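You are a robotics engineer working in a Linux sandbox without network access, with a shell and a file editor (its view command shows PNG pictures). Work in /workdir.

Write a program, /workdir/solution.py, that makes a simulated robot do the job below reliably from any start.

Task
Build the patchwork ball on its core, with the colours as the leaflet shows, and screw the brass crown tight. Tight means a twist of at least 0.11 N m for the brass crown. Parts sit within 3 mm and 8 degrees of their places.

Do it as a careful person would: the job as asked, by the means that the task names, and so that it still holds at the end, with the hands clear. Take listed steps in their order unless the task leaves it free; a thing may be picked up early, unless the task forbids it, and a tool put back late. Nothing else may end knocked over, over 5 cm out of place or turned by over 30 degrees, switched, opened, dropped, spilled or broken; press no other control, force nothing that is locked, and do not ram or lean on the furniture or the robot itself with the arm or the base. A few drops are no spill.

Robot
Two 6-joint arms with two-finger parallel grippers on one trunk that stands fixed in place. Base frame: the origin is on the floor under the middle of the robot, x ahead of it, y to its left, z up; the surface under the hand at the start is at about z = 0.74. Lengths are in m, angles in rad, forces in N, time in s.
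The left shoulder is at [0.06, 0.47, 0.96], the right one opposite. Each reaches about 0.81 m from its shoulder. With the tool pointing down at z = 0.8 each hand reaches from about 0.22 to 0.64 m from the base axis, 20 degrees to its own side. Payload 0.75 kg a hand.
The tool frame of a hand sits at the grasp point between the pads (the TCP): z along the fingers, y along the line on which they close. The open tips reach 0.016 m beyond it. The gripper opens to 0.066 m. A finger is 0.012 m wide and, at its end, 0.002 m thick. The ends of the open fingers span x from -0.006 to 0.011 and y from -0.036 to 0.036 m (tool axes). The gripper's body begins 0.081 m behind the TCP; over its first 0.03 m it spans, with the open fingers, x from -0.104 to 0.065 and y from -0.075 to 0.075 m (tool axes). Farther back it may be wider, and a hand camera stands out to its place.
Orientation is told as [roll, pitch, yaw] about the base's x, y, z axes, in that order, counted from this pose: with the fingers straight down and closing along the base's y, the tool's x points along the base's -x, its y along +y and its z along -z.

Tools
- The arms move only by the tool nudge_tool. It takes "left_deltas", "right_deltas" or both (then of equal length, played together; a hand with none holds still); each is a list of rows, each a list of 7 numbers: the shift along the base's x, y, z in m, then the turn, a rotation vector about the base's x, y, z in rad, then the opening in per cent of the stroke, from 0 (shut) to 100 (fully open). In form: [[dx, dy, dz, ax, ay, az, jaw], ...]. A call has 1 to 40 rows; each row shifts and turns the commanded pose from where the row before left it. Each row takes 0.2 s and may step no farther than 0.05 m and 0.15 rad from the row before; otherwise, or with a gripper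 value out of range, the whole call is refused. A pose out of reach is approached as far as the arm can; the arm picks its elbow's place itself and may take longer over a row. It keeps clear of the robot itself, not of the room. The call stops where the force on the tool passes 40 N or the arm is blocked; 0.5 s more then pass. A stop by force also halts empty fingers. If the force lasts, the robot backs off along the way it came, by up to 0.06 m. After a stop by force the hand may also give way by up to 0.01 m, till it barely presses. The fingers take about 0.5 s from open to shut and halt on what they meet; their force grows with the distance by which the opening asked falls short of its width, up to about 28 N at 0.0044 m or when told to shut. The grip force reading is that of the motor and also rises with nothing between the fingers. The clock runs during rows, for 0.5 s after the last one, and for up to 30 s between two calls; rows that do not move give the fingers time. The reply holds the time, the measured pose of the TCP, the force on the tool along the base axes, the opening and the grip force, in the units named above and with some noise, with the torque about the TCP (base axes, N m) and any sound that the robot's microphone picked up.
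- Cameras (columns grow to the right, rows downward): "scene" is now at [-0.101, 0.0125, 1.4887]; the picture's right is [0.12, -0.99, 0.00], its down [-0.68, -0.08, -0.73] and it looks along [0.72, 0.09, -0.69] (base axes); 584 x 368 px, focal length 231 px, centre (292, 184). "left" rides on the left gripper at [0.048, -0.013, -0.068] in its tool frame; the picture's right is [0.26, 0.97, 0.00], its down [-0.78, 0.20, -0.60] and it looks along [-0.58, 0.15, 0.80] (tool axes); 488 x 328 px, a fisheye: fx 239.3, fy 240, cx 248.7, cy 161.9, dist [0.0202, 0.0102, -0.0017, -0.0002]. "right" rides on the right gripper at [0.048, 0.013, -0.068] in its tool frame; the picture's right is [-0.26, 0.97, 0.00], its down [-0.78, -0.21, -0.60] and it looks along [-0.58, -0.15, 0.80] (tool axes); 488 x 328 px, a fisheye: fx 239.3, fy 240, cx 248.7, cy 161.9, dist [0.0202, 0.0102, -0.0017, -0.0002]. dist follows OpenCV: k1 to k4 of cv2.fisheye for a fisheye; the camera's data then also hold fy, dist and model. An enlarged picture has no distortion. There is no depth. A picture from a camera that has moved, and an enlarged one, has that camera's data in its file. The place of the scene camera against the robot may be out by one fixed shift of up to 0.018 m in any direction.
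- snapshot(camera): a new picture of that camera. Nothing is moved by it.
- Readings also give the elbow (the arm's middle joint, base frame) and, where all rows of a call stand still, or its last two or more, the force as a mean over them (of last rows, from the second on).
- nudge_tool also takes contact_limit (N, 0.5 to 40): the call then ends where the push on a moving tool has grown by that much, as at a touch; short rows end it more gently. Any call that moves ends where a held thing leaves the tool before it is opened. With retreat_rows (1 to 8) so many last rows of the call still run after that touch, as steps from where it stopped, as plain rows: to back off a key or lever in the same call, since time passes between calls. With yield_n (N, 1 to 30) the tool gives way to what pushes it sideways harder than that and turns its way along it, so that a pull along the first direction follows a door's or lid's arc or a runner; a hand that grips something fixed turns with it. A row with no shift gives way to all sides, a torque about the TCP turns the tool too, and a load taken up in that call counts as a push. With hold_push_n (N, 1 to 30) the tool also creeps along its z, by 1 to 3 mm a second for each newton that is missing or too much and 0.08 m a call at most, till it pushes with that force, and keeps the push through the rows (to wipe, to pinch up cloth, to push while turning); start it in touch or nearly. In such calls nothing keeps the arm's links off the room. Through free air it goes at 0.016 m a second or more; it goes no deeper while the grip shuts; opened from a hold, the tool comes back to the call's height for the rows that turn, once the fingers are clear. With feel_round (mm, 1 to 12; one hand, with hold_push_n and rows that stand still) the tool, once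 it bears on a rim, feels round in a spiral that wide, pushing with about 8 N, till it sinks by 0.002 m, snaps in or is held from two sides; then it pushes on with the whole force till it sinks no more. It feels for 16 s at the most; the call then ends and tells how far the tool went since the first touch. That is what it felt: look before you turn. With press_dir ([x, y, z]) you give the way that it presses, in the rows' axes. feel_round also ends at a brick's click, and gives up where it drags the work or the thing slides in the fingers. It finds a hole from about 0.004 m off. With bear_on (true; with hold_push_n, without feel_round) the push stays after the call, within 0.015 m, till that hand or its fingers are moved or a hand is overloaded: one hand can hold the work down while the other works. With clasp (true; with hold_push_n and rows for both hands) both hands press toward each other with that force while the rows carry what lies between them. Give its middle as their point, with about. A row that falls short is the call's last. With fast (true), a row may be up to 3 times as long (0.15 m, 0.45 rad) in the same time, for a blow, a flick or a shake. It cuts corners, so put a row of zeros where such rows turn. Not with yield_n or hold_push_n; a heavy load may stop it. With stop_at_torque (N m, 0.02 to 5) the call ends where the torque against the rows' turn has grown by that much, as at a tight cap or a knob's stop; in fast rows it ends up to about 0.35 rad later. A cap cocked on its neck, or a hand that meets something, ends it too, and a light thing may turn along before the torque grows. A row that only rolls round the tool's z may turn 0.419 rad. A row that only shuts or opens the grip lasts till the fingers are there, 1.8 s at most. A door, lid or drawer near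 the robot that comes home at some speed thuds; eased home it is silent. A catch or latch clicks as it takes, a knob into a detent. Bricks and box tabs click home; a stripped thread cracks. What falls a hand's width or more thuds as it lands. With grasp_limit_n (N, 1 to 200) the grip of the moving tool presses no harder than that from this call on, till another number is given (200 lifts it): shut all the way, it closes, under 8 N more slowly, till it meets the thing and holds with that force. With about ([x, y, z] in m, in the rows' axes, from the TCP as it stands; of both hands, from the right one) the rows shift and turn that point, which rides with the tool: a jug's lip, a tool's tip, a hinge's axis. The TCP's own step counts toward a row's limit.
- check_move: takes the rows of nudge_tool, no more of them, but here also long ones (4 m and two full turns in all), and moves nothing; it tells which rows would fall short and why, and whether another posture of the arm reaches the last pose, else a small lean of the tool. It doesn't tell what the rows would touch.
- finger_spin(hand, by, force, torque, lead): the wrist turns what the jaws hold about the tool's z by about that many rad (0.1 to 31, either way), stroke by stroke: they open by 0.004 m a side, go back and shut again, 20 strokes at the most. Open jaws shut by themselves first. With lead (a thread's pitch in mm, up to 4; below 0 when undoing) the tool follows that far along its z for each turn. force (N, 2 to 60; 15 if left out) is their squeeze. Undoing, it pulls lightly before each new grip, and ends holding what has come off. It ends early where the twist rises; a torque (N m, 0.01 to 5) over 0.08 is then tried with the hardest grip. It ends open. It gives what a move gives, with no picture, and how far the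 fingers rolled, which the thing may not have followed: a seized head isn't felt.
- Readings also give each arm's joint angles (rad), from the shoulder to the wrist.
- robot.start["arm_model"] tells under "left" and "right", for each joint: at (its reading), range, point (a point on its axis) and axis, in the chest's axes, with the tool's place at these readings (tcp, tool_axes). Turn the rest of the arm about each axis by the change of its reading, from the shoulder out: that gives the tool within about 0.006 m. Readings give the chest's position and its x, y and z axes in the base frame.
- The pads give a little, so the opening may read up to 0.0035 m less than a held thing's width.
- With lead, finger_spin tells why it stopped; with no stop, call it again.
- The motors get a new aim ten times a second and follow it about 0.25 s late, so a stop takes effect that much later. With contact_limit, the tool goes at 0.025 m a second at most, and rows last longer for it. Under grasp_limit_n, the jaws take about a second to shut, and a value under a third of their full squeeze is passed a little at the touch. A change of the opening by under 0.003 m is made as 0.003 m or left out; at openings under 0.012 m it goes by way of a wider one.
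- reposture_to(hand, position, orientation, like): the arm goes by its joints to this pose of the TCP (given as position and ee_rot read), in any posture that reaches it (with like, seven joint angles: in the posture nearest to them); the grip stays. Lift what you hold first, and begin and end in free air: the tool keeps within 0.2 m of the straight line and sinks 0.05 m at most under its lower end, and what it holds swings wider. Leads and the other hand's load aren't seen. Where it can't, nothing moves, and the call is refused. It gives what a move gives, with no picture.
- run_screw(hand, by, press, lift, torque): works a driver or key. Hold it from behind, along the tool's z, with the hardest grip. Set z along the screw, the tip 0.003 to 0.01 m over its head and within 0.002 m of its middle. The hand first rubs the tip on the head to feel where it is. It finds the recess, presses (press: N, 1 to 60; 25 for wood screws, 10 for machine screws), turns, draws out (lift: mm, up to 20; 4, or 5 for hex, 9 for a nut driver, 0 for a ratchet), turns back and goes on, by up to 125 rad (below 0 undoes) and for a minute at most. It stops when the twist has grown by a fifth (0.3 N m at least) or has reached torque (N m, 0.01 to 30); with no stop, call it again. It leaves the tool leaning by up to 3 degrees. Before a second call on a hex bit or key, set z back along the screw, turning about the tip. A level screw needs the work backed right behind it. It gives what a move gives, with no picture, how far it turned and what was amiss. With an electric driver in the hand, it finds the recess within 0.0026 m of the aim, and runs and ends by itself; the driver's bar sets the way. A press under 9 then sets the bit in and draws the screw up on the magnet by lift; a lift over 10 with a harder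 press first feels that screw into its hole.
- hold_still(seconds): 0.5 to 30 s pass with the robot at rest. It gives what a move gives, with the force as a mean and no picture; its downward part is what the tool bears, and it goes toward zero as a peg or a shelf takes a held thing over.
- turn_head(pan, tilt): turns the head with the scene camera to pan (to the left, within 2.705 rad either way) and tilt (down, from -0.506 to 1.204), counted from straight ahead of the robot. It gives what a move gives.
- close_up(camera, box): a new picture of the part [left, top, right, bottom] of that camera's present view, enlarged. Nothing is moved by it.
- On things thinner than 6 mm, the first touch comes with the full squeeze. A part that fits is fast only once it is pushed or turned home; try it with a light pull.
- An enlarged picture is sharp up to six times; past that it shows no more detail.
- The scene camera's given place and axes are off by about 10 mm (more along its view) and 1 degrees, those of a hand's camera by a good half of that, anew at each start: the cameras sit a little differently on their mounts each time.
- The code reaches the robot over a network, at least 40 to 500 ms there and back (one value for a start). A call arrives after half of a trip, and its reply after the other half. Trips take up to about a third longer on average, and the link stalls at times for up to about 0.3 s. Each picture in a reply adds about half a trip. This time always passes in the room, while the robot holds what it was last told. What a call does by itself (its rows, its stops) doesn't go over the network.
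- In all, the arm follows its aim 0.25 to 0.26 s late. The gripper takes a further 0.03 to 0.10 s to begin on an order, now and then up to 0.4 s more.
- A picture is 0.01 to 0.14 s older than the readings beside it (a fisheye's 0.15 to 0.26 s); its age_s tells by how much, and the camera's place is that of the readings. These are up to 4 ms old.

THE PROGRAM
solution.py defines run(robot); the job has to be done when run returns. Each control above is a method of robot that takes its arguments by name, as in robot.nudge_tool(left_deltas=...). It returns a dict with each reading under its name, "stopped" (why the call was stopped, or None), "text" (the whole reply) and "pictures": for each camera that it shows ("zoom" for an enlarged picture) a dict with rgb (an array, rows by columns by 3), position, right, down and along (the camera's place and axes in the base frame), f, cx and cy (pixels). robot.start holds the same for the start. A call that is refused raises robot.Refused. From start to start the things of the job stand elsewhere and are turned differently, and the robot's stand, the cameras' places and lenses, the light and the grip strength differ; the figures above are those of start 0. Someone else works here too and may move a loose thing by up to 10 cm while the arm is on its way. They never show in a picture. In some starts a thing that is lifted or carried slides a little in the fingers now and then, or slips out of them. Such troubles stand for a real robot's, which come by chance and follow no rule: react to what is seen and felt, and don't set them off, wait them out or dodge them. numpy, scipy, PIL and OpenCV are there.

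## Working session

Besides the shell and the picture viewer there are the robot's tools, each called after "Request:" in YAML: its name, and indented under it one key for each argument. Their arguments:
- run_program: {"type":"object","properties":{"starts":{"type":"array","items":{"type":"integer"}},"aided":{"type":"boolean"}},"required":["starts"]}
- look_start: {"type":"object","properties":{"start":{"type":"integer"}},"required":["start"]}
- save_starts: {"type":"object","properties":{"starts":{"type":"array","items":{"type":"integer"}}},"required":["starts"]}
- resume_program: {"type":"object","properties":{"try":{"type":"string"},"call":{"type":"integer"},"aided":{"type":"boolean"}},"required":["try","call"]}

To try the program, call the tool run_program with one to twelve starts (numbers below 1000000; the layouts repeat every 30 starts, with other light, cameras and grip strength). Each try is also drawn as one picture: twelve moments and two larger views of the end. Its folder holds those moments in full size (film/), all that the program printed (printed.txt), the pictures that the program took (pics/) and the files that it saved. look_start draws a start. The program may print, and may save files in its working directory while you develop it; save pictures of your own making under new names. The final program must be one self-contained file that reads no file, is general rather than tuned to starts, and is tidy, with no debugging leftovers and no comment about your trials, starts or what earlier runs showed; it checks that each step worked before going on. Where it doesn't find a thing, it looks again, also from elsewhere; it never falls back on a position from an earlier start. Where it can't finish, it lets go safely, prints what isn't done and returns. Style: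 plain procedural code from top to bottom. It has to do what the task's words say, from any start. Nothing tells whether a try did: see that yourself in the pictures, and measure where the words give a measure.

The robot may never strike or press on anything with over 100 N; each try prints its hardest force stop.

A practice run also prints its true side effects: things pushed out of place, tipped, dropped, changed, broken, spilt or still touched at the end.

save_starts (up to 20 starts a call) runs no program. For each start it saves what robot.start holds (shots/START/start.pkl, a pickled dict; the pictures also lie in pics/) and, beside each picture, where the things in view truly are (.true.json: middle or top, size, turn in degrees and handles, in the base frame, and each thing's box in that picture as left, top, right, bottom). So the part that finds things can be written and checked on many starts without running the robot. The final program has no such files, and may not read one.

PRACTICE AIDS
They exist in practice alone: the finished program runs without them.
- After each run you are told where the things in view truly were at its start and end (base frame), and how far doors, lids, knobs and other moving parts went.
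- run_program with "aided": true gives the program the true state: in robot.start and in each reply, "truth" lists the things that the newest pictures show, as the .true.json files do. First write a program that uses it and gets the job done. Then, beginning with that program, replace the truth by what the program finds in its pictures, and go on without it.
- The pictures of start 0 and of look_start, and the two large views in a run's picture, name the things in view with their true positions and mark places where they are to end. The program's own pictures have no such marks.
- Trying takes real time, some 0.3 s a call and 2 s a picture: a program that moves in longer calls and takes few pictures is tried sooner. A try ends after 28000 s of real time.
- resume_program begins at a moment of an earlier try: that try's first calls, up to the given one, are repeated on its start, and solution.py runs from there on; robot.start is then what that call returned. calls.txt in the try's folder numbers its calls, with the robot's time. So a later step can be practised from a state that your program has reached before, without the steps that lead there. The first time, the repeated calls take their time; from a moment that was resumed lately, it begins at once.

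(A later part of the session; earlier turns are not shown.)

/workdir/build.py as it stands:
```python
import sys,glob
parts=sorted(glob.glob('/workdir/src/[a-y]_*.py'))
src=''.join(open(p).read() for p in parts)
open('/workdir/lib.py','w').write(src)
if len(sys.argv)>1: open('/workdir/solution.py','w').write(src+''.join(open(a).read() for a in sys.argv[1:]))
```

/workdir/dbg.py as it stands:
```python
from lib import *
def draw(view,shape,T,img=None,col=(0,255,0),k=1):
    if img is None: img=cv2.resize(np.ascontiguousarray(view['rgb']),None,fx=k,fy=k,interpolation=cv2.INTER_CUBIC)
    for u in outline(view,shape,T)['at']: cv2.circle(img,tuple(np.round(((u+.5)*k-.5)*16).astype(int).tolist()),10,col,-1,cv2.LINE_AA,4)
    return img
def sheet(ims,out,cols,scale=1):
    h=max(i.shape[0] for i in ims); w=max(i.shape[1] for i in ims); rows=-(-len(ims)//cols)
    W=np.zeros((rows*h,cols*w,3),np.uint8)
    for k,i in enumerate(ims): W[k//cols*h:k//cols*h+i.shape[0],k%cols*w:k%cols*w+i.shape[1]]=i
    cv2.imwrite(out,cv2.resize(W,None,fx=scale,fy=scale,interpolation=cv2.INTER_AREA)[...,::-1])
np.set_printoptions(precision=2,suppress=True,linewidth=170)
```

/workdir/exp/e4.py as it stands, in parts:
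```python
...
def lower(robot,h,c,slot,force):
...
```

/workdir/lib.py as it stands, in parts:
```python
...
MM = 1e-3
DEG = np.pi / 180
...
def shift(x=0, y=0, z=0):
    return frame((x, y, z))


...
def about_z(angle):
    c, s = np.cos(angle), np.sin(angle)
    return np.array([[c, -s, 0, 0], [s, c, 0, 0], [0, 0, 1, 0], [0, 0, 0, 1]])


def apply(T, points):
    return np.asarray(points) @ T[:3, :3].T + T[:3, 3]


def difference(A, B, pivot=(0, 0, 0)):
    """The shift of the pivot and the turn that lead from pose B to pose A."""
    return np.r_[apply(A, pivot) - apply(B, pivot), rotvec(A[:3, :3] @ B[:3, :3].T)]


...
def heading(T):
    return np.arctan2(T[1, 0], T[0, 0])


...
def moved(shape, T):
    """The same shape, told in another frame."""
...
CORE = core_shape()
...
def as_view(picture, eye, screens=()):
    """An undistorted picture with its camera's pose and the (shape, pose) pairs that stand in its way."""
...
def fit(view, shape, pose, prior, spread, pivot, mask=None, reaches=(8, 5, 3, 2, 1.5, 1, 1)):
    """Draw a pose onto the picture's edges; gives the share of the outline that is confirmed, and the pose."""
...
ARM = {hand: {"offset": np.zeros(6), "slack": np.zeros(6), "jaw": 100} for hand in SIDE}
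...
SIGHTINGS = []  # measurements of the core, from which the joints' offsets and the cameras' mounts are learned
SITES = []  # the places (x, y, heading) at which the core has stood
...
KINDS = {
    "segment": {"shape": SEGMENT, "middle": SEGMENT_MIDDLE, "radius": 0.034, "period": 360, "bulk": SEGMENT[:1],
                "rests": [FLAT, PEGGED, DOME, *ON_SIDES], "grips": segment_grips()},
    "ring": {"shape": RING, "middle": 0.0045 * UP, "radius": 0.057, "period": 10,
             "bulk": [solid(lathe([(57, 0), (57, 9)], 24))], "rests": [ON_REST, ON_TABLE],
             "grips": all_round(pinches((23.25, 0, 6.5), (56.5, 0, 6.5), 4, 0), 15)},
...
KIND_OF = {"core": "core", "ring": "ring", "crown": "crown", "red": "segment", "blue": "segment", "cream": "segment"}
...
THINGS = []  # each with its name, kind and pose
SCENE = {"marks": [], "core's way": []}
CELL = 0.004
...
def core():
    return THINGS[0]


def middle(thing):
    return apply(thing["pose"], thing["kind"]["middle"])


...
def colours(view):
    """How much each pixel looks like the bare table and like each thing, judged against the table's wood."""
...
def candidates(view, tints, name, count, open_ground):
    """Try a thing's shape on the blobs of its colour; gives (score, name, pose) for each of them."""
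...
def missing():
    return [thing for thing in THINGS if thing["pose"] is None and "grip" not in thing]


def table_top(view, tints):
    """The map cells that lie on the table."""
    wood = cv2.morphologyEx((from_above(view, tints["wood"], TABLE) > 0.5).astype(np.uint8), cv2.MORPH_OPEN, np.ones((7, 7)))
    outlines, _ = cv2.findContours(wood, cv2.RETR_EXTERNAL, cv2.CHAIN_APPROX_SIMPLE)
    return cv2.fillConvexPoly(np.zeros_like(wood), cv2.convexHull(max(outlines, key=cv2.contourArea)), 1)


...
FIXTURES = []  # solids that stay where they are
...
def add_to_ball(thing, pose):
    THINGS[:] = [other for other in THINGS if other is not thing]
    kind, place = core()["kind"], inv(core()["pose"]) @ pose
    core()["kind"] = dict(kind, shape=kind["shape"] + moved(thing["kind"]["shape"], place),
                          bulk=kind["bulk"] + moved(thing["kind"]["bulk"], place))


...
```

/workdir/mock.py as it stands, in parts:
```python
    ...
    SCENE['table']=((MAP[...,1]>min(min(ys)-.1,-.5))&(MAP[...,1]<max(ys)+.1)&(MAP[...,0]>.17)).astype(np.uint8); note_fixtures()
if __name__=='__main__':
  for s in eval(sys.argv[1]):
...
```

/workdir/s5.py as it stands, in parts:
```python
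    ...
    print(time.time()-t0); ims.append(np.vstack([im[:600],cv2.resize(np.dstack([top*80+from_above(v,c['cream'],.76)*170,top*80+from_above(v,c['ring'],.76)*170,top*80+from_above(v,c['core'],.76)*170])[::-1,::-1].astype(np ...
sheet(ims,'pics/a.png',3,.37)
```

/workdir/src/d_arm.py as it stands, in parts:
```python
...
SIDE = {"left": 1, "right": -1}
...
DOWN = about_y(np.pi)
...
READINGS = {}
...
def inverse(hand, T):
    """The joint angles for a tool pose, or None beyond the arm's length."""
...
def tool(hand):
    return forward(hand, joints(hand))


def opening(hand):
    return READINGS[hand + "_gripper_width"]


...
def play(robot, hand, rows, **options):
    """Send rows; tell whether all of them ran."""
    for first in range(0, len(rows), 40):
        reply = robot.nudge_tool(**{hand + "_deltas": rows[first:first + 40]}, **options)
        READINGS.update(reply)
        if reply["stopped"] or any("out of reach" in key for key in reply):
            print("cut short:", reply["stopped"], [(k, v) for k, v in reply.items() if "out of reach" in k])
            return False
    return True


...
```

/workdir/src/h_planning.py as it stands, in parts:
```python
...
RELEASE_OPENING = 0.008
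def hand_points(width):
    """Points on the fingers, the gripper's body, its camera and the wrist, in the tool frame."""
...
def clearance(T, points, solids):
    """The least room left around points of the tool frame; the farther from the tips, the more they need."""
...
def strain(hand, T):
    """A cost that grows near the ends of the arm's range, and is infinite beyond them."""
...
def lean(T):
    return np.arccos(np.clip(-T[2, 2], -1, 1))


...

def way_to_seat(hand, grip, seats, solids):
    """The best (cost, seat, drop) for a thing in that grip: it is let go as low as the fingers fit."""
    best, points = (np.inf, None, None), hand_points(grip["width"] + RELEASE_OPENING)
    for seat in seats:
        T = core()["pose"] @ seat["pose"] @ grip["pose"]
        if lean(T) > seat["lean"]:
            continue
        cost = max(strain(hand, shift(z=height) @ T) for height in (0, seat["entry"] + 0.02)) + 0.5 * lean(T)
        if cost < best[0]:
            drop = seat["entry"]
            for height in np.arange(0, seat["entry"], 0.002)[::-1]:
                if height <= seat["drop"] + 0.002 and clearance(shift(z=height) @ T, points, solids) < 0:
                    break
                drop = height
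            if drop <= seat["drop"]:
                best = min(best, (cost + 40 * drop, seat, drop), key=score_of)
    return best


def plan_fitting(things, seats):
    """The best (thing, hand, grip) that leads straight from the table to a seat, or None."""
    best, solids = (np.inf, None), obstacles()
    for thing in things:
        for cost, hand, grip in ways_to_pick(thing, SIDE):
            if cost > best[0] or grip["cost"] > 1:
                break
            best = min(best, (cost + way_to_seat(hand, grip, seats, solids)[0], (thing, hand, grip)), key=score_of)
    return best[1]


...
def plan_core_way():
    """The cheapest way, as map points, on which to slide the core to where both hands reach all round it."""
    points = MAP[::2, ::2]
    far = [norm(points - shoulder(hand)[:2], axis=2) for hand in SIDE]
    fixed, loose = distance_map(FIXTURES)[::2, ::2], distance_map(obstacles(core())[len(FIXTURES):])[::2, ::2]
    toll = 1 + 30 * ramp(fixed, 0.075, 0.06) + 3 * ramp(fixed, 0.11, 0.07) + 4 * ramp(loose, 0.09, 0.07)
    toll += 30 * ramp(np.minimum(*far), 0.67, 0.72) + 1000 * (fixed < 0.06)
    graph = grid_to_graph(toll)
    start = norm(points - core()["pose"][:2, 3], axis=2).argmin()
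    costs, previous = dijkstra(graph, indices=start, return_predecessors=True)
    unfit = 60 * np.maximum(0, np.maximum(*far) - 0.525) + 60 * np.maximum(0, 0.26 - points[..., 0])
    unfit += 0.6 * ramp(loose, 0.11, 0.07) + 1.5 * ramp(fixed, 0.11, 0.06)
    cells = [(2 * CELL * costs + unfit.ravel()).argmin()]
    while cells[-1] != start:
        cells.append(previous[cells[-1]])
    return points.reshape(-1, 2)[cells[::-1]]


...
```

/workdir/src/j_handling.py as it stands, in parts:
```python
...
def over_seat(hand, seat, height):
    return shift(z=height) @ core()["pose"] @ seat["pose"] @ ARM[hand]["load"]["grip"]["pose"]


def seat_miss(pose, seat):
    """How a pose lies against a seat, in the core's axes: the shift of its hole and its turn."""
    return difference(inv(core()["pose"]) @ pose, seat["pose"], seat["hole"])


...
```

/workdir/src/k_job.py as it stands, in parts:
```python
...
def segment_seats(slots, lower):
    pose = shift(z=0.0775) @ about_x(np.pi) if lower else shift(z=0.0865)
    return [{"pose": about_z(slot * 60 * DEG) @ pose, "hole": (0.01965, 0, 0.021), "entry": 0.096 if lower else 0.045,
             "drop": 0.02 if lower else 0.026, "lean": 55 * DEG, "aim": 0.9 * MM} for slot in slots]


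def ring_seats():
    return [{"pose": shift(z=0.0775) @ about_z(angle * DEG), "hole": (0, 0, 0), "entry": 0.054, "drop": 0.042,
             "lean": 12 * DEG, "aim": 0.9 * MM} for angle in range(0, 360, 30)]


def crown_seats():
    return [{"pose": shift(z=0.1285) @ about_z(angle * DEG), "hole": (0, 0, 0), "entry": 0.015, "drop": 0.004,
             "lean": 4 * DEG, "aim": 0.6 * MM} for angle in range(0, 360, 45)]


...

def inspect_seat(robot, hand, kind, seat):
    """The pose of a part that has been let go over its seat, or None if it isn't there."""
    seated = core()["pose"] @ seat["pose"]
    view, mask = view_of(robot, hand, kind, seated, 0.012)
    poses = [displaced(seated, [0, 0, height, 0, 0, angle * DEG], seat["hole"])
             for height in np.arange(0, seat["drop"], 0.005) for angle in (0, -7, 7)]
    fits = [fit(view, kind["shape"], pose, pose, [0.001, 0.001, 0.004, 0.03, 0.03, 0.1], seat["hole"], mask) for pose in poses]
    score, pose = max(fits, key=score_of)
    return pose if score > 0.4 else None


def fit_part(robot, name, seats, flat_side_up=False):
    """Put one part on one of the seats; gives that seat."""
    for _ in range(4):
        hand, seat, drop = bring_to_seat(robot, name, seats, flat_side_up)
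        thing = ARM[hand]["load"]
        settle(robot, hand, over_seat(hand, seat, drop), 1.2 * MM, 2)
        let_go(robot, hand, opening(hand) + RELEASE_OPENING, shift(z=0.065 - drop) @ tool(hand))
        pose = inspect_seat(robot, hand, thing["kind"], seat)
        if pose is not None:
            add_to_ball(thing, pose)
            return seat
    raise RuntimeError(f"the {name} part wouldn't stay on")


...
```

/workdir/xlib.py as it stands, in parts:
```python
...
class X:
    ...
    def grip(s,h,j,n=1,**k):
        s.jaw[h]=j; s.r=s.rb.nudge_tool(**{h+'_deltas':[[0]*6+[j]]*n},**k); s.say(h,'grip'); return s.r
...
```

```bash
cd /workdir; python3 - <<'E'
s=open('src/h_planning.py').read()
old=s[s.index('def way_to_seat'):s.index('def plan_fitting')]
new='''def seat_pose(seat, grip):
    """Where a part belongs on the core; a round part's turn is counted from the grip on it."""
    if seat["hole"][0]:
        return seat["pose"]
    side = grip["pose"][:2, 3] if norm(grip["pose"][:2, 3]) > 0.02 else grip["pose"][:2, 1]
    return seat["pose"] @ about_z(-np.arctan2(side[1], side[0]))


def way_to_seat(hand, grip, seats, solids):
    """The best (cost, seat, drop) for a thing in that grip: it is let go as low as the fingers fit."""
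    best, points = (np.inf, None, None), hand_points(grip["width"] + RELEASE_OPENING)
    for seat in seats:
        T = core()["pose"] @ seat_pose(seat, grip) @ grip["pose"]
        if lean(T) > seat["lean"]:
            continue
        cost = max(strain(hand, shift(z=height) @ T) for height in (0, seat["entry"] + 0.02)) + 0.5 * lean(T)
        if cost < best[0]:
            for height in seat["drops"]:
                if len(seat["drops"]) > 1 and clearance(shift(z=height) @ T, points, solids) < 0:
                    break
                best = min(best, (cost + 40 * height, seat, height), key=score_of)
    return best


'''
s=s.replace(old,new)
s=s.replace('''    toll = 1 + 30 * ramp''','''    fixed = np.minimum(fixed, cv2.distanceTransform(SCENE["table"], cv2.DIST_L2, 5)[::2, ::2] * CELL - 0.02)
    toll = 1 + 30 * ramp''')
open('src/h_planning.py','w').write(s)
s=open('src/k_job.py').read()
s=s.replace('''"drop": 0.02 if lower else 0.026,''','''"drops": np.arange(20 if lower else 26, -1, -2) * MM,''')
s=s.replace('''"entry": 0.054, "drop": 0.042,
             "lean": 12 * DEG, "aim": 0.9 * MM} for angle in range(0, 360, 30)]''','''"entry": 0.054, "drops": [0.04],
             "lean": 7 * DEG, "aim": 0.9 * MM} for angle in range(30, 360, 60)]''')
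s=s.replace('"drop": 0.004,','"drops": [0.004],')
s=s.replace('''def inspect_seat(robot, hand, kind, seat):''','''def inspect_seat(robot, hand, kind, seat, drop):''').replace('np.arange(0, seat["drop"], 0.005)','np.arange(0, drop + 0.004, 0.005)').replace('inspect_seat(robot, hand, thing["kind"], seat)','inspect_seat(robot, hand, thing["kind"], seat, drop)')
open('src/k_job.py','w').write(s)
s=open('src/j_handling.py').read()
s=s.replace('''    return shift(z=height) @ core()["pose"] @ seat["pose"] @ ARM[hand]["load"]["grip"]["pose"]''','''    grip = ARM[hand]["load"]["grip"]
    return shift(z=height) @ core()["pose"] @ seat_pose(seat, grip) @ grip["pose"]''')
s=s.replace('''    return difference(inv(core()["pose"]) @ pose, seat["pose"], seat["hole"])''','''    there = inv(core()["pose"]) @ pose
    spin = 0 if seat["hole"][0] else heading(there) - heading(seat["pose"])
    return difference(there, seat["pose"] @ about_z(spin), seat["hole"])''')
open('src/j_handling.py','w').write(s)
E
python3 build.py; export OMP_NUM_THREADS=1 OPENBLAS_NUM_THREADS=1; (timeout 570 python3 mock.py "range(0,30,2)" > m0.txt 2>&1 &  timeout 570 python3 mock.py "range(1,30,2)" > m1.txt 2>&1; wait); cat m0.txt m1.txt | sort -n | sed 's/L0\//L/g; s/R0\//R/g; s/pull/p/g'
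```

```text
0 11s (bluL0) pR24>44,0 pL24>29,0 | redL0 redL0 bluL12 bluL12 creL12 creL4/12 (rinR14) rinR40 bluL0 bluR34/0 creR18 creR18 redR18 redR18 (croL45) croL4
1 9s (croL0) pL29>68,17 pL34>59,6 pL24>44,1 pL24>29,0 | redL0 redL4/0 bluL12 bluL12 creL12 creL12 rinR40 bluR0 (bluL45) bluL0 creR18 (creR20) creR18 redR18 redR20/14 croL4
2 10s (creR0) pR25>48,-12 pR24>36,-5 pL24>28,0 | redL0 redL0 bluL12 bluL12 creL12 creL4/12 (rinR24) rinR40 bluR0 bluR0 creR18 creR18 redR18 redR29/14 (croL40) croL4
3 11s (creR0) pR24>41,-7 pR24>29,0 | redL0 redL4/0 bluL12 bluL12 creL12 creL12 (rinR45) rinR40 bluL0 (bluR54*) bluR0 creR18 creR18 redR18 (redL19*) redL18 (croL45) croL4
4 9s (croR0) (creR0) pR29>45,-7 pR24>32,-1 pL24>29,0 | redL0 redL4/0 bluL12 (bluL14) bluL6/14 creL12 creL12 rinR40 bluR0 bluR19/0 creR18 creR18 redR18 redR18 croR4
5 9s pR24>29,0 | redL0 (redL24) redL1/0 bluL14/12 (bluL19) bluL6/14 creL12 creL12 rinR40 (bluR24*) bluR0 (bluR29*) bluR0 creR4/16 creR15/16 redR18 redR18 FAIL the crown part is out of reach
6 10s (bluL0) (redR0) pL40>49,8 pL24>34,4 pL24>29,0 | redL0 redL0 bluL12 bluL4/12 creL12 creL12 (rinR19) rinR40 bluL0 (bluR29*) bluR0 creR18 creR10/16 redR18 redR18 (croL14) croL4
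7 8s (redR0) pR25>36,-2 pL24>29,0 | redL0 redL10/0 bluL12 bluL12 creL12 creL12 (rinR30) rinR40 bluR0 bluR0 creR18 creR15/16 redR18 redR4/16 (croL24) croL4
8 10s (redL0) (creR0) (redL0) pL24>40,5 pL24>29,0 | redL0 redL0 bluL12 bluL4/12 creL12 creL12 (rinR19) rinR40 bluR0 (bluL44*) bluL0 creR18 (creR50*) creR18 redL18 redL18 (croL45) croL4
9 8s (croL0) (bluR0) pL34>47,7 pL24>33,1 pL24>29,0 | redL0 redL0 bluL12 bluL4/12 creL12 creL12 (rinR40) rinR40 bluR0 bluR0 creL25/16 creR30/14 redR18 redR18 croL4
10 9s (bluL0) pL24>29,0 | redL0 redL0 bluL12 bluL12 creL12 creL4/12 rinR40 bluL0 (bluR50) bluR0 creR18 (creR15) creR4/16 redR18 redR18 (croR40) croR4
11 8s (creR0) pR29>50,-11 pR24>35,-7 pL24>27,0 | redL0 redL4/0 bluL12 bluL12 creL12 creL12 rinR40 bluR0 bluR0 creR18 creR18 redR18 redR18 (croL34) croL4
12 8s (bluR0) pR29>44,-4 pL24>29,0 | redL0 redL0 bluL12 bluL12 creL12 creL4/12 rinR40 bluR0 bluR0 creR18 (creR45*) creR18 redR18 redR18 (croR10) croR4
13 10s pL24>29,0 | redL0 redL4/0 bluL12 bluL12 creL12 creL12 (rinR34) rinR40 bluR0 bluR4/0 creR18 (creR25*) creR18 redR18 redR18 (croL4) croL4
14 8s (bluR0) pR29>43,-5 pL24>29,0 | redL0 redL0 bluL12 bluL12 creL12 creL12 rinR40 bluR0 bluR24/0 creR18 (creR45*) creR18 redR18 redR18 (croL30) croL4
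15 8s (bluL0) (redL0) (creR4) pL34>57,4 pL25>42,3 pL24>29,0 | redL0 redL0 bluL12 bluL12 creL12 creL4/12 (rinR24) rinR40 bluL0 bluL0 creR18 creR18 redL18 redR4/16 croL4
16 11s (redL0) (bluR0) pL24>38,1 pL24>29,0 | redL0 redL0 bluL12 bluL4/12 creL12 creL12 (rinR19) rinR40 bluR0 bluR4/0 creR18 creR18 redL18 redR18 (croL45) croL4
17 8s (redL0) pL24>32,0 pL24>29,0 | redL0 redL4/0 bluL4/12 bluL4/12 creL12 creL4/12 (rinR19) rinR40 bluR0 bluL40/0 creR18 (creR29) creR4/16 redL18 redR18 croL4
18 9s pL24>30,-2 pL24>28,0 | redL0 redL0 bluL12 bluL4/12 creL12 creL12 rinR4/40 bluR0 bluR0 creR18 (creR40*) creR18 redR18 redR18 (croL45) croL4
19 11s (redL0) pL24>42,4 pL24>29,0 | redL0 redL0 bluL12 bluL12 creL12 creL4/12 (rinR30) rinR40 bluR0 (bluL45) bluL0 creR18 creR4/16 redL18 redR18 (croL14) croL4
20 8s (bluL0) (creR0) pL34>52,4 pL24>36,0 pL24>29,0 | redL0 redL0 bluL12 bluL12 creL12 creL4/12 rinR4/40 bluL0 bluL0 creR18 creR18 redR18 redR35/14 (croL24) croL4
21 12s (redL15) (bluR0) pL29>45,7 pL24>31,1 pL24>29,0 | redL0 redL0 bluL12 bluL12 creL12 creL4/12 (rinR24) rinR40 bluR0 bluR0 creR18 creR18 redL18 redR18 (croL35) croL4
22 10s (creL0) pL24>46,14 pL24>33,7 pL24>29,0 | redL0 redL4/0 bluL12 bluL12 creL12 creL4/12 (rinR19) rinR40 bluR0 (bluR29*) bluR0 creL18 creR18 redR18 redL18 (croL50) croL4
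23 8s (bluL0) pL24>36,3 pL24>29,0 | redL0 redL0 bluL12 bluL12 creL12 creL4/12 rinR4/40 bluR0 bluL0 (creL40*) creL18 (creR45*) creR18 redR18 redR18 (croL45) croL4
24 4s (bluR0) pR25>39,-4 pL24>29,0 | redL0 redL0 bluL12 bluL4/12 creL12 creL12 rinR40 bluR0 FAIL the blue part is out of reach
25 7s pR24>38,-5 pR24>29,0 | redL4/0 (redL24) redL1/0 bluL30/12 (bluL45) bluL21/14 creL12 creL14/12 rinR40 bluR0 bluR0 creR18 creR18 redR18 (redR45*) redR18 croR4
26 9s (creR0) pL24>40,3 pL24>29,0 | redL0 redL0 bluL12 bluL4/12 creL12 creL4/12 (rinR19) rinR40 bluR0 bluR24/0 creR18 creR18 redR18 redR18 (croL10) croL4
27 8s (redR24) (creL50*) (creL4) pL34>56,2 pL25>40,2 pL24>29,0 | redL0 redL0 bluL12 bluL12 creL12 creL4/12 rinR40 bluR0 bluR40/0 creL18 creL16 redR18 redR18 croL4
28 10s (creR4) (redR0) (croL0) pR24>41,-11 pR24>30,0 | redL0 redL0 bluL14/12 (bluL40) bluL6/14 creL12 creL14/12 rinR40 bluR0 (bluR35*) bluR0 creR18 creR18 redR18 redR18 croL4
29 10s pL24>29,0 | redL0 redL0 bluL12 bluL4/12 creL12 creL12 (rinR24) rinR40 bluR0 (bluR40*) bluR0 creR18 creR4/16 redR18 redR18 (croL34) croL4
```

```bash
cd /workdir; python3 - <<'E'
s=open('src/d_arm.py').read()
s=s.replace('''            print("cut short:", reply["stopped"], [(k, v) for k, v in reply.items() if "out of reach" in k])
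''','')
open('src/d_arm.py','w').write(s)
E
cat > exp/hooks.py <<'E'


# ======== development hooks
import pickle,os,time,traceback
np.set_printoptions(precision=1,suppress=True,linewidth=200)
G=globals(); H={'calls':0,'views':0,'truth':[],'depth':0,'last':None,'stage':0}
class Proxy:
    def __init__(s,r): s.r=r; s.start=r.start; s.Refused=r.Refused
    def __getattr__(s,n):
        def call(**k):
            rep=getattr(s.r,n)(**k); H['calls']+=1
            if 'truth' in rep: watch(rep['truth'])
            odd=[(a,b) for a,b in rep.items() if b and (a=='stopped' or 'sound' in a or 'heard' in a or 'reach' in a or 'short' in a)]
            if odd: P('!!',n,str(odd)[:260])
            return rep
        return call
def P(*a): print('%4d %4.0f'%(H['calls'],READINGS.get('time',0)),' '*H['depth'],*a,flush=True)
def watch(tr):
    old=H['truth']; H['truth']=tr
    if len(old)==len(tr):
        for a,b in zip(old,tr):
            d=norm(np.subtract(a['centre'],b['centre']))
            near=min(norm(tool(h)[:3,3]-b['centre']) for h in SIDE)
            if a['name']==b['name'] and d>.0035 and near>.075: P('~~ moved',a['name'],a['centre'],b['centre'],b['yaw'],b['tilt'],'hand %.2f'%near)
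def nearest_truth(p,word=''):
    c=[t for t in H['truth'] if word in t['name'] and 'rest' not in t['name']]
    return min(c,key=lambda t:norm(np.array(t['centre'])-p)) if c else None
def wrapf(name,before=None,after=None,nest=False):
    f=G[name]
    def g(*a,**k):
        if before: before(*a,**k)
        H['depth']+=nest
        try: r=f(*a,**k)
        finally: H['depth']-=nest
        if after: after(r,*a,**k)
        return r
    G[name]=g
def keepview(tag,view,shape,T,guess,score):
    os.makedirs('log',exist_ok=True); i=H['views']; H['views']+=1
    slim=lambda sh:[{k:(v.astype(np.float32) if isinstance(v,np.ndarray) else v) for k,v in p.items()} for p in sh]
    nm=lambda sh:next((n for n in('SEGMENT','RING','CROWN','CORE') if sh is G[n]),None) or (('BALL',list(H.get('ball',[]))) if len(sh)>10 else slim(sh))
    v={a:b for a,b in view.items() if a in('rgb','f','eye','centre')}; v['screens']=[(nm(s),p) for s,p in view['screens']]
    pickle.dump((tag,v,dict(shape=nm(shape),T=T,guess=guess,score=score)),open('log/%d.pkl'%i,'wb')); return i
def after_best(r,view,kind,poses,*a,**k):
    if H.get('quiet'): return
    d=difference(r[1],poses[0] if len(poses)<10 else poses[len(poses)//2],kind['middle'])
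    tag=traceback.extract_stack()[-3].name
    if tag=='look_in_hand': R=tool(H['hand'])[:3,:3]; d=np.r_[d[:3]@R,d[3:]@R]
    P('#%d'%keepview(tag,view,kind['shape'],r[1],poses[0],r[0]),tag,'n%d'%len(poses),'%.2f'%r[0],d[:3]*1e3,d[3:]/DEG)
wrapf('best_fit',after=after_best)
wrapf('close_view',before=lambda r,h,*a:H.update(hand=h),after=lambda v,*a:H.update(view=v))
def before_find(view,ground): H['quiet']=1; H['miss']=missing(); pickle.dump(({a:b for a,b in view.items() if a in('rgb','f','eye','centre')},H['truth']),open('survey%d.pkl'%H['calls'],'wb'))
def after_find(r,*a):
    H['quiet']=0; P('found',[(t['name'],(middle(t)[:2]*1e3).astype(int).tolist()) if t['pose'] is not None else (t['name'],'MISSING') for t in H['miss']] if len(H['miss'])<5 else 'missing %s'%[t['name'] for t in missing()])
wrapf('find_missing',before_find,after_find)
wrapf('learn_mount',after=lambda r,*a:P('mount %.2f'%r))
wrapf('study_core',after=lambda r,robot,h,*a:P('calib',h,r,ARM[h]['offset']/DEG,SITES[-1]*[1e3,1e3,1/DEG],(nearest_truth(np.zeros(3),'core') or {}).get('centre')))
def gripinfo(thing,h,g):
    T=thing['pose']@g['pose']; return '%s %s at %s lean %.0f cost %.1f q %s'%(thing['name'],h,middle(thing)*1e3,lean(T)/DEG,g['cost'],inverse(h,T))
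wrapf('take_hold',lambda r,h,t,g:P('TAKE',gripinfo(t,h,g)),lambda ok,r,h,t,g:P('grip',ok,'w %.1f/%.1f'%(opening(h)*1e3,g['width']*1e3)),True)
wrapf('settle',lambda r,h,goal,*a:H.update(c0=H['calls'],m0=difference(goal,tool(h))),lambda ok,r,h,goal,*a:P('settle',H['m0'][:3]*1e3,H['calls']-H['c0'],difference(goal,tool(h))[:3]*1e3,'%.1f'%(norm(difference(goal,tool(h))[3:])/DEG)))
wrapf('set_down',lambda *a:P('SET DOWN'),None,True)
wrapf('pull_core',lambda r,h,g,end:P('PULL to',end*1e3),lambda *a:P('pulled',None if core()['pose'] is None else core()['pose'][:2,3]*1e3),True)
wrapf('thread_on',lambda *a:P('THREAD'),lambda r,*a:P('threaded',r and (round(heading(r[0]['pose'])/DEG),r[1])),True)
wrapf('seat_miss',after=lambda r,*a:P('seat miss',r[:3]*1e3,r[3:]/DEG,'F',READINGS[H['hand']+'_wrist_force'],'w %.1f'%(opening(H['hand'])*1e3)))
def true_seat(p):
    c=nearest_truth(p,'core'); t=nearest_truth(p)
    if not c: return ''
    d=(np.array(t['centre'])-c['centre'])*1e3
    return '| TRUE %s r %.0f az %.0f z %.0f yaw %.0f tilt %s'%(t['name'][:5],np.hypot(*d[:2]),(np.arctan2(d[1],d[0])/DEG-c['yaw']+30)%60-30,d[2]+70,(t['yaw']-c['yaw']+30)%60-30,t['tilt'])
def after_inspect(T,robot,h,kind,seat,*a):
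    s=core()['pose']@seat['pose']; i=keepview('inspect',H['view'],kind['shape'],s if T is None else T,s,0)
    P('#%d INSPECT'%i,None if T is None else 'ok',true_seat(apply(s,kind['middle'])))
wrapf('inspect_seat',after=after_inspect)
wrapf('add_to_ball',lambda t,T:H.setdefault('ball',[]).append((KIND_OF[t['name']].upper(),inv(core()['pose'])@T)))
def checkpoint():
    strip=lambda t:{k:v for k,v in t.items() if k!='kind'}
    pickle.dump((ARM,SIGHTINGS,SITES,[strip(t) for t in THINGS],FIXTURES,{k:v for k,v in SCENE.items()},H.get('ball',[]),H['stage'],H['calls'],H.get('taken',[])),open('state%d.pkl'%H['stage'],'wb')); P('CHECKPOINT',H['stage'])
def restore(path):
    a,SIGHTINGS[:],SITES[:],th,FIXTURES[:],sc,ball,H['skip'],H['calls'],H['taken']=pickle.load(open(path,'rb'))
    for h in SIDE: ARM[h].update(a[h])
    SCENE.update(sc); THINGS[:]=[dict(t,kind=KINDS[KIND_OF[t['name']]]) for t in th]
    for n,T in ball: add_to_ball({'name':{'SEGMENT':'red'}.get(n,n.lower()),'kind':KINDS[n.lower()]},core()['pose']@T)
def staged(name):
    f=G[name]
    def g(*a,**k):
        H['stage']+=1; taken=H.setdefault('taken',[])
        if H['stage']<=H.get('skip',0):
            return next(s for s in a[2] if np.allclose(s['pose'],taken[H['stage']-1])) if name=='fit_part' else None
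        if H['stage']>G.get('STOP',99): raise SystemExit
        P('=====',name,a[1] if len(a)>1 else ''); r=f(*a,**k); taken.append(r['pose'] if isinstance(r,dict) else None); checkpoint(); return r
    G[name]=g
staged('prepare'); staged('fit_part')
real_run=run
def run(robot):
    READINGS.update(robot.start)
    if G.get('RESUME'): restore(RESUME)
    try: G.get('experiment',real_run)(Proxy(robot))
    except SystemExit: pass
    except Exception: traceback.print_exc(file=__import__('sys').stdout)
    P('END')
E
cat > show.py <<'E'
from dbg import *; import pickle,sys,glob,lib
def shp(s):
    if isinstance(s,str): return getattr(lib,s)
    if isinstance(s,tuple): return CORE+[p for n,T in s[1] for p in moved(getattr(lib,n),T)]
    return s
def load(run,i):
    t,v,k=pickle.load(open(glob.glob(f'runs/{run}*')[0]+f'/log/{i}.pkl','rb'))
    w=as_view(dict(rgb=v['rgb'],f=v['f'],cx=v['centre'][0]+.5,cy=v['centre'][1]+.5),v['eye'],[(shp(s),p) for s,p in v['screens']]); k['shape']=shp(k['shape']); return t,w,k
if __name__=='__main__':
    ims=[]
    for i in eval(sys.argv[2]):
        t,v,k=load(sys.argv[1],i); im=draw(v,k['shape'],k['T']) if len(sys.argv)<6 else v['rgb'].copy(); cv2.putText(im,f'{i} {t} {k["score"]:.2f}',(4,20),0,.7,(255,255,0),2); ims.append(im)
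    sheet(ims,'pics/a.png',int(sys.argv[3]),float(sys.argv[4]))
E
python3 build.py exp/hooks.py; python3 -c "import solution"
```

```text
(no output)
```

Request:
run_program:
  starts: [29]
  aided: true

```text
start 29: the program ran to its end; ended at 227 s after 126 calls; force stops 0; side effects: none; picture: runs/018_start29/film.png
truly, at the start (base frame, m): ball core stand middle [0.432, 0.063, 0.81], turned -138.0 degrees; red ball segment middle [0.384, 0.304, 0.773], turned -166.0 degrees; blue ball segment middle [0.491, 0.249, 0.773], turned -166.0 degrees; cream ball segment middle [0.364, 0.382, 0.773], turned -166.0 degrees; red ball segment middle [0.451, 0.404, 0.773], turned -166.0 degrees; blue ball segment middle [0.471, 0.327, 0.773], turned -166.0 degrees; cream ball segment middle [0.404, 0.227, 0.773], turned -166.0 degrees; blue ball segment middle [0.64, -0.045, 0.761], turned 1.0 degrees; cream ball segment middle [0.547, -0.137, 0.761], turned -5.0 degrees; red ball segment middle [0.422, -0.069, 0.761], turned 13.0 degrees; blue ball segment middle [0.594, -0.262, 0.761], turned -45.0 degrees; cream ball segment middle [0.534, -0.431, 0.761], turned 104.0 degrees; red ball segment middle [0.47, -0.211, 0.761], turned -95.0 degrees; gold braid ring middle [0.665, -0.15, 0.768], turned -90.0 degrees; brass crown middle [0.594, 0.04, 0.756], turned -95.0 degrees; segment peg board middle [0.441, 0.319, 0.757], turned -76.0 degrees
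truly, at the end (base frame, m): ball core stand middle [0.317, 0.005, 0.81], turned -139.0 degrees; red ball segment middle [0.342, 0.026, 0.797], turned 41.0 degrees; blue ball segment middle [0.49, 0.248, 0.773], turned -166.0 degrees; cream ball segment middle [0.364, 0.382, 0.773], turned -166.0 degrees; red ball segment middle [0.291, -0.016, 0.797], turned -139.0 degrees; blue ball segment middle [0.47, 0.326, 0.773], turned -166.0 degrees; cream ball segment middle [0.403, 0.227, 0.773], turned -166.0 degrees; blue ball segment middle [0.64, -0.045, 0.761], turned 1.0 degrees; cream ball segment middle [0.547, -0.137, 0.761], turned -5.0 degrees; red ball segment middle [0.422, -0.069, 0.761], turned 13.0 degrees; blue ball segment middle [0.594, -0.262, 0.761], turned -45.0 degrees; cream ball segment middle [0.534, -0.431, 0.761], turned 104.0 degrees; red ball segment middle [0.47, -0.211, 0.761], turned -95.0 degrees; gold braid ring middle [0.665, -0.15, 0.768], turned -90.0 degrees; brass crown middle [0.594, 0.04, 0.756], turned -95.0 degrees; segment peg board middle [0.44, 0.319, 0.757], turned -76.0 degrees
  178  CHECKPOINT 2
  90  178  ===== fit_part red
  90  178  TAKE red left at [449.  402.  779.2] lean 2 cost 0.1 q [-0.2  0.4  2.   0.   0.8 -0.5]
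  92  183   #27 look_at n3 0.66 [ 0.2 -0.1  0.8] [ 0.4 -0.6 -0.6]
  96  189   settle [ 0.9 -0.5 -1.9] 2 [ 0.3 -0.4  0.3] 0.4
  97  190  grip True w 52.4/53.6
  99  192  #28 look_in_hand n1 0.66 [ 0.   0.1 -0.5] [ 0.3  0.7 -0.4]
  99  192  THREAD
 100  192   ~~ moved red ball segment [0.453, 0.403, 0.814] [0.319, 0.009, 0.917] -139.0 180 hand 0.41
 101  198   #29 check_core n1 0.70 [-0.9  0.2 -1.3] [ 0.1  0.  -0.2]
 103  200   #30 look_in_hand n1 0.66 [-0.  -0.  -0.1] [0.1 0.  0.1]
 110  210   settle [-1.7 -0.5  1.3] 6 [1.1 0.9 1.5] 0.3
 112  212   #31 look_in_hand n1 0.65 [ 0.1 -0.  -0. ] [0.2 0.1 0.1]
 112  212   seat miss [-0.3 -0.7 84.2] [-0.7  0.2 -0.1] F [0.1, 1.1, 2.1] w 52.4
 113  212   ~~ moved red ball segment [0.292, -0.016, 0.88] [0.292, -0.016, 0.797] -139.0 180 hand 0.11
 114  215   #32 look_in_hand n1 0.66 [ 0.4 -0.  -0.3] [-0.2  0.2 -0.1]
 114  215   seat miss [ 0.3 -0.4  1.9] [-0.1  0.3  0.3] F [-1.4, 2.4, 5.1] w 52.4
 114  215  threaded (180, np.float64(0.0))
 115  216  settle [-0.7  0.1 -2. ] 1 [-0.3  0.3 -1.6] 0.2
 118  220  #33 INSPECT ok | TRUE red b r 33 az -2 z 57 yaw 0 tilt 179
 118  220  CHECKPOINT 3
 118  220  ===== fit_part blue
 126  226  found [('blue', 'MISSING'), ('cream', 'MISSING')]
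Traceback (most recent call last):
  File "solution.py", line 1584, in run
    try: G.get('experiment',real_run)(Proxy(robot))
         ~~~~~~~~~~~~~~~~~~~~~~~~~~~~^^^^^^^^^^^^^^
  File "solution.py", line 1483, in run
    build_layer(robot, ("red", "blue", "cream"), True)
    ~~~~~~~~~~~^^^^^^^^^^^^^^^^^^^^^^^^^^^^^^^^^^^^^^^
  File "solution.py", line 1476, in build_layer
    taken = fit_part(robot, name, seats, lower)
  File "solution.py", line 1577, in g
    P('=====',name,a[1] if len(a)>1 else ''); r=f(*a,**k); taken.append(r['pose'] if isinstance(r,dict) else None); checkpoint(); return r
                                                ~^^^^^^^^
  File "solution.py", line 1410, in fit_part
    hand, seat, drop = bring_to_seat(robot, name, seats, flat_side_up)
                       ~~~~~~~~~~~~~^^^^^^^^^^^^^^^^^^^^^^^^^^^^^^^^^^
  File "solution.py", line 1370, in bring_to_seat
    find_all(robot, things)
    ~~~~~~~~^^^^^^^^^^^^^^^
  File "solution.py", line 1281, in find_all
    raise RuntimeError(f"the {lost[0]} part can't be found")
RuntimeError: the blue part can't be found
 126  226  END
```

```bash
cd /workdir; head -62 runs/018_start29/printed.txt | cut -c1-170; ls runs/018_start29 | head -20; wc -l src/*; cat > s6.py <<'E'
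from dbg import *; import pickle,sys,glob,lib
def loadsurvey(p):
    v,tr=pickle.load(open(p,'rb')); return as_view(dict(rgb=v['rgb'],f=v['f'],cx=v['centre'][0]+.5,cy=v['centre'][1]+.5),v['eye']),tr
if __name__=='__main__':
  v,tr=loadsurvey(sys.argv[1]); c=colours(v); top=table_top(v,c); im=v['rgb'].copy()
  for name in KIND_OF:
    r=candidates(v,c,name,11 if KIND_OF[name]=='segment' else 3,cv2.erode(top,np.ones((9,9)))); print(name,['%.2f'%x[0]+str((apply(x[2],KINDS[KIND_OF[name]]['middle'])*1e3).astype(int)) for x in r if x[0]>.3])
    for sc,_,T in r:
        if sc>.3: draw(v,KINDS[KIND_OF[name]]['shape'],T,im,(0,255,0) if sc>.42 else (255,0,255))
  sheet([im],'pics/a.png',1,.8)
E
python3 s6.py $(ls runs/018_start29/survey*.pkl | tail -1)
```

```text
   0    0  ===== prepare 
   1    0  mount 0.72
   2    0  mount 0.69
  11    8  found missing ['blue', 'cream']
  13   21  #0 sight_core n9 0.71 [ 3.4 -3.  -8. ] [ 1.7 -1.2  1.2]
  15   24  #1 sight_core n9 0.73 [0.2 0.6 1.5] [-0.7 -0.5 -0. ]
  17   28  #2 sight_core n9 0.72 [ 0.5 -0.7  1.4] [-0.1 -0.  -0. ]
  19   34  #3 sight_core n9 0.72 [-0.4  0.6  0.4] [ 0.2 -0.2 -0.1]
  21   37  #4 sight_core n9 0.70 [-0.1  0.7 -1. ] [ 0.  -0.1 -0.1]
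  21   37  calib left True [ 0.   0.  -0.5 -2.1  0.2  1.8] [428.8  56.6  41.6] [0.432, 0.063, 0.81]
  24   47  #5 sight_core n9 0.70 [ 6.  11.8 -1.9] [ 0.5 -0.6 -0.2]
  26   50  #6 sight_core n9 0.68 [-1.7  1.1  2.9] [ 0.7 -0.  -0.2]
  28   54  #7 sight_core n9 0.72 [ 2.8 -0.5  0.4] [-0.6 -0.1 -0.2]
  30   60  #8 sight_core n9 0.71 [-0.3 -0.5 -0.1] [-0.2  0.  -0.2]
  32   63  #9 sight_core n9 0.72 [-0.2  0.7  0.7] [ 0.  -0.2 -0.1]
  32   63  calib right True [-0.  -0.2  0.3 -0.2  0.6 -0.4] [431.   62.3  41.7] [0.432, 0.063, 0.81]
  34   67  #10 look_at n3 0.65 [-4.   5.8 -0.3] [-0.2  2.6 -8.8]
  37   74  #11 look_at n3 0.65 [ 1.5 -6.5  2. ] [-0.5 -0.9  1.8]
  37   74  PULL to [312.   0.]
  37   74   TAKE core left at [431.   62.3 790. ] lean 25 cost 0.0 q [-0.7  0.8  1.3 -0.5  0.9 -1.7]
  39   79    #12 look_at n3 0.74 [1.1 0.  1.4] [ 0.1 -0.2  0.3]
  41   82    settle [-1.  -0.5 -1.3] 0 [-1.  -0.5 -1.3] 0.3
  42   83   grip True w 44.7/45.5
  44   84   ~~ moved ball core stand [0.432, 0.064, 0.81] [0.319, 0.007, 0.81] -137.0 0 hand 0.13
  48   95   #13 look_at n3 0.74 [0.  1.2 0.5] [ 0.3 -0.2 -1.1]
  48   95  pulled [316.4   5.5]
  51  104  #14 sight_core n9 0.73 [-0.8 -1.5 -0.7] [-0.4  0.2 -0.4]
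  53  109  #15 sight_core n9 0.71 [-0.6 -0.5 -0.4] [-0.2 -0.   0.1]
  55  116  #16 sight_core n9 0.71 [-0.1 -0.   0.1] [-0. -0.  0.]
  55  116  calib right True [-0.  -0.1  0.  -0.2  0.7 -0.3] [315.2   4.6  40.9] [0.317, 0.005, 0.81]
  58  125  #17 sight_core n9 0.73 [ 0.4  0.9 -0.9] [0.1 0.  0.1]
  60  129  #18 sight_core n9 0.70 [ 0.4  0.  -0.6] [ 0.1 -0.   0.3]
  62  136  #19 sight_core n9 0.71 [ 0.9  0.5 -0.8] [ 0.3 -0.2  0. ]
  62  136  calib left True [ 0.7 -0.4  0.3 -2.2 -0.2  2.4] [316.3   4.5  41. ] [0.317, 0.005, 0.81]
  62  136  CHECKPOINT 1
  62  136  ===== fit_part red
  62  136  TAKE red left at [382.5 304.9 777.2] lean 1 cost 0.1 q [-0.5  0.3  2.1  0.   0.7 -0.8]
  64  143   #20 look_at n3 0.65 [ 0.1 -1.7  1.4] [ 0.2 -0.6  1.2]
  67  147   settle [-0.3 -0.  -2.8] 1 [0.8 0.1 0.2] 0.4
  68  148  grip True w 52.4/53.6
  70  151  #21 look_in_hand n1 0.66 [ 0.2 -0.7 -0.9] [1.2 0.9 0.5]
  70  151  THREAD
  71  151   ~~ moved red ball segment [0.385, 0.304, 0.812] [0.272, 0.046, 0.918] 42.0 179 hand 0.28
  72  156   #22 check_core n1 0.72 [ 0.4 -0.5 -0.5] [ 0. -0.  0.]
  73  156   ~~ moved red ball segment [0.272, 0.046, 0.918] [0.345, 0.028, 0.9] 42.0 179 hand 0.08
  74  159   #23 look_in_hand n1 0.66 [-0.   0.2  0.2] [-1.   0.3 -0.6]
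  81  167   settle [1.5 1.7 0.3] 6 [-0.2 -0.4 -1.6] 0.5
  83  169   #24 look_in_hand n1 0.67 [ 0.  -0.1 -0. ] [0.5 0.1 0.2]
  83  169   seat miss [ 0.9  0.2 83.8] [ 0.2 -0.2 -0.1] F [0.7, -0.1, 4.1] w 52.4
  84  169   ~~ moved red ball segment [0.342, 0.027, 0.879] [0.342, 0.026, 0.797] 41.0 179 hand 0.11
  85  172   #25 look_in_hand n1 0.66 [ 0.2 -0.  -0.3] [-0.1  0.1 -0.2]
  85  172   seat miss [1.2 0.3 2.4] [ 0.  -0.3 -0.3] F [1.4, -0.3, 8.1] w 52.4
  85  172  threaded (0, np.float64(0.0))
  87  174  settle [-0.8 -0.8 -2.5] 2 [-1.1 -1.1 -2.2] 0.2
  90  178  #26 INSPECT ok | TRUE red b r 33 az -1 z 57 yaw 0 tilt 178
  90  178  CHECKPOINT 2
  90  178  ===== fit_part red
  90  178  TAKE red left at [449.  402.  779.2] lean 2 cost 0.1 q [-0.2  0.4  2.   0.   0.8 -0.5]
  92  183   #27 look_at n3 0.66 [ 0.2 -0.1  0.8] [ 0.4 -0.6 -0.6]
  96  189   settle [ 0.9 -0.5 -1.9] 2 [ 0.3 -0.4  0.3] 0.4
  97  190  grip True w 52.4/53.6
  99  192  #28 look_in_hand n1 0.66 [ 0.   0.1 -0.5] [ 0.3  0.7 -0.4]
calls.txt
film
film.png
log
pics
printed.txt
solution.py
state1.pkl
state2.pkl
state3.pkl
survey11.pkl
survey126.pkl
   73 src/a_geometry.py
   92 src/b_models.py
  208 src/c_vision.py
  113 src/d_arm.py
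   65 src/e_eyes.py
   62 src/f_kinds.py
  115 src/g_finding.py
  256 src/h_planning.py
  156 src/i_looking.py
  205 src/j_handling.py
  141 src/k_job.py
 1486 total
core ['0.72[317   4 788]']
ring ['0.72[ 665 -152  768]']
crown ['0.62[594  37 753]']
red ['0.57[ 470 -213  756]', '0.53[420 -68 756]', '0.57[304 -18 777]', '0.39[378  36 755]']
blue ['0.40[639 -50 755]', '0.64[489 247 776]', '0.63[470 326 775]', '0.60[ 596 -265  756]']
cream ['0.40[ 550 -138  756]', '0.66[ 533 -435  757]', '0.65[362 381 777]', '0.61[401 225 777]', '0.32[776 148 756]', '0.33[379   1 756]']
```

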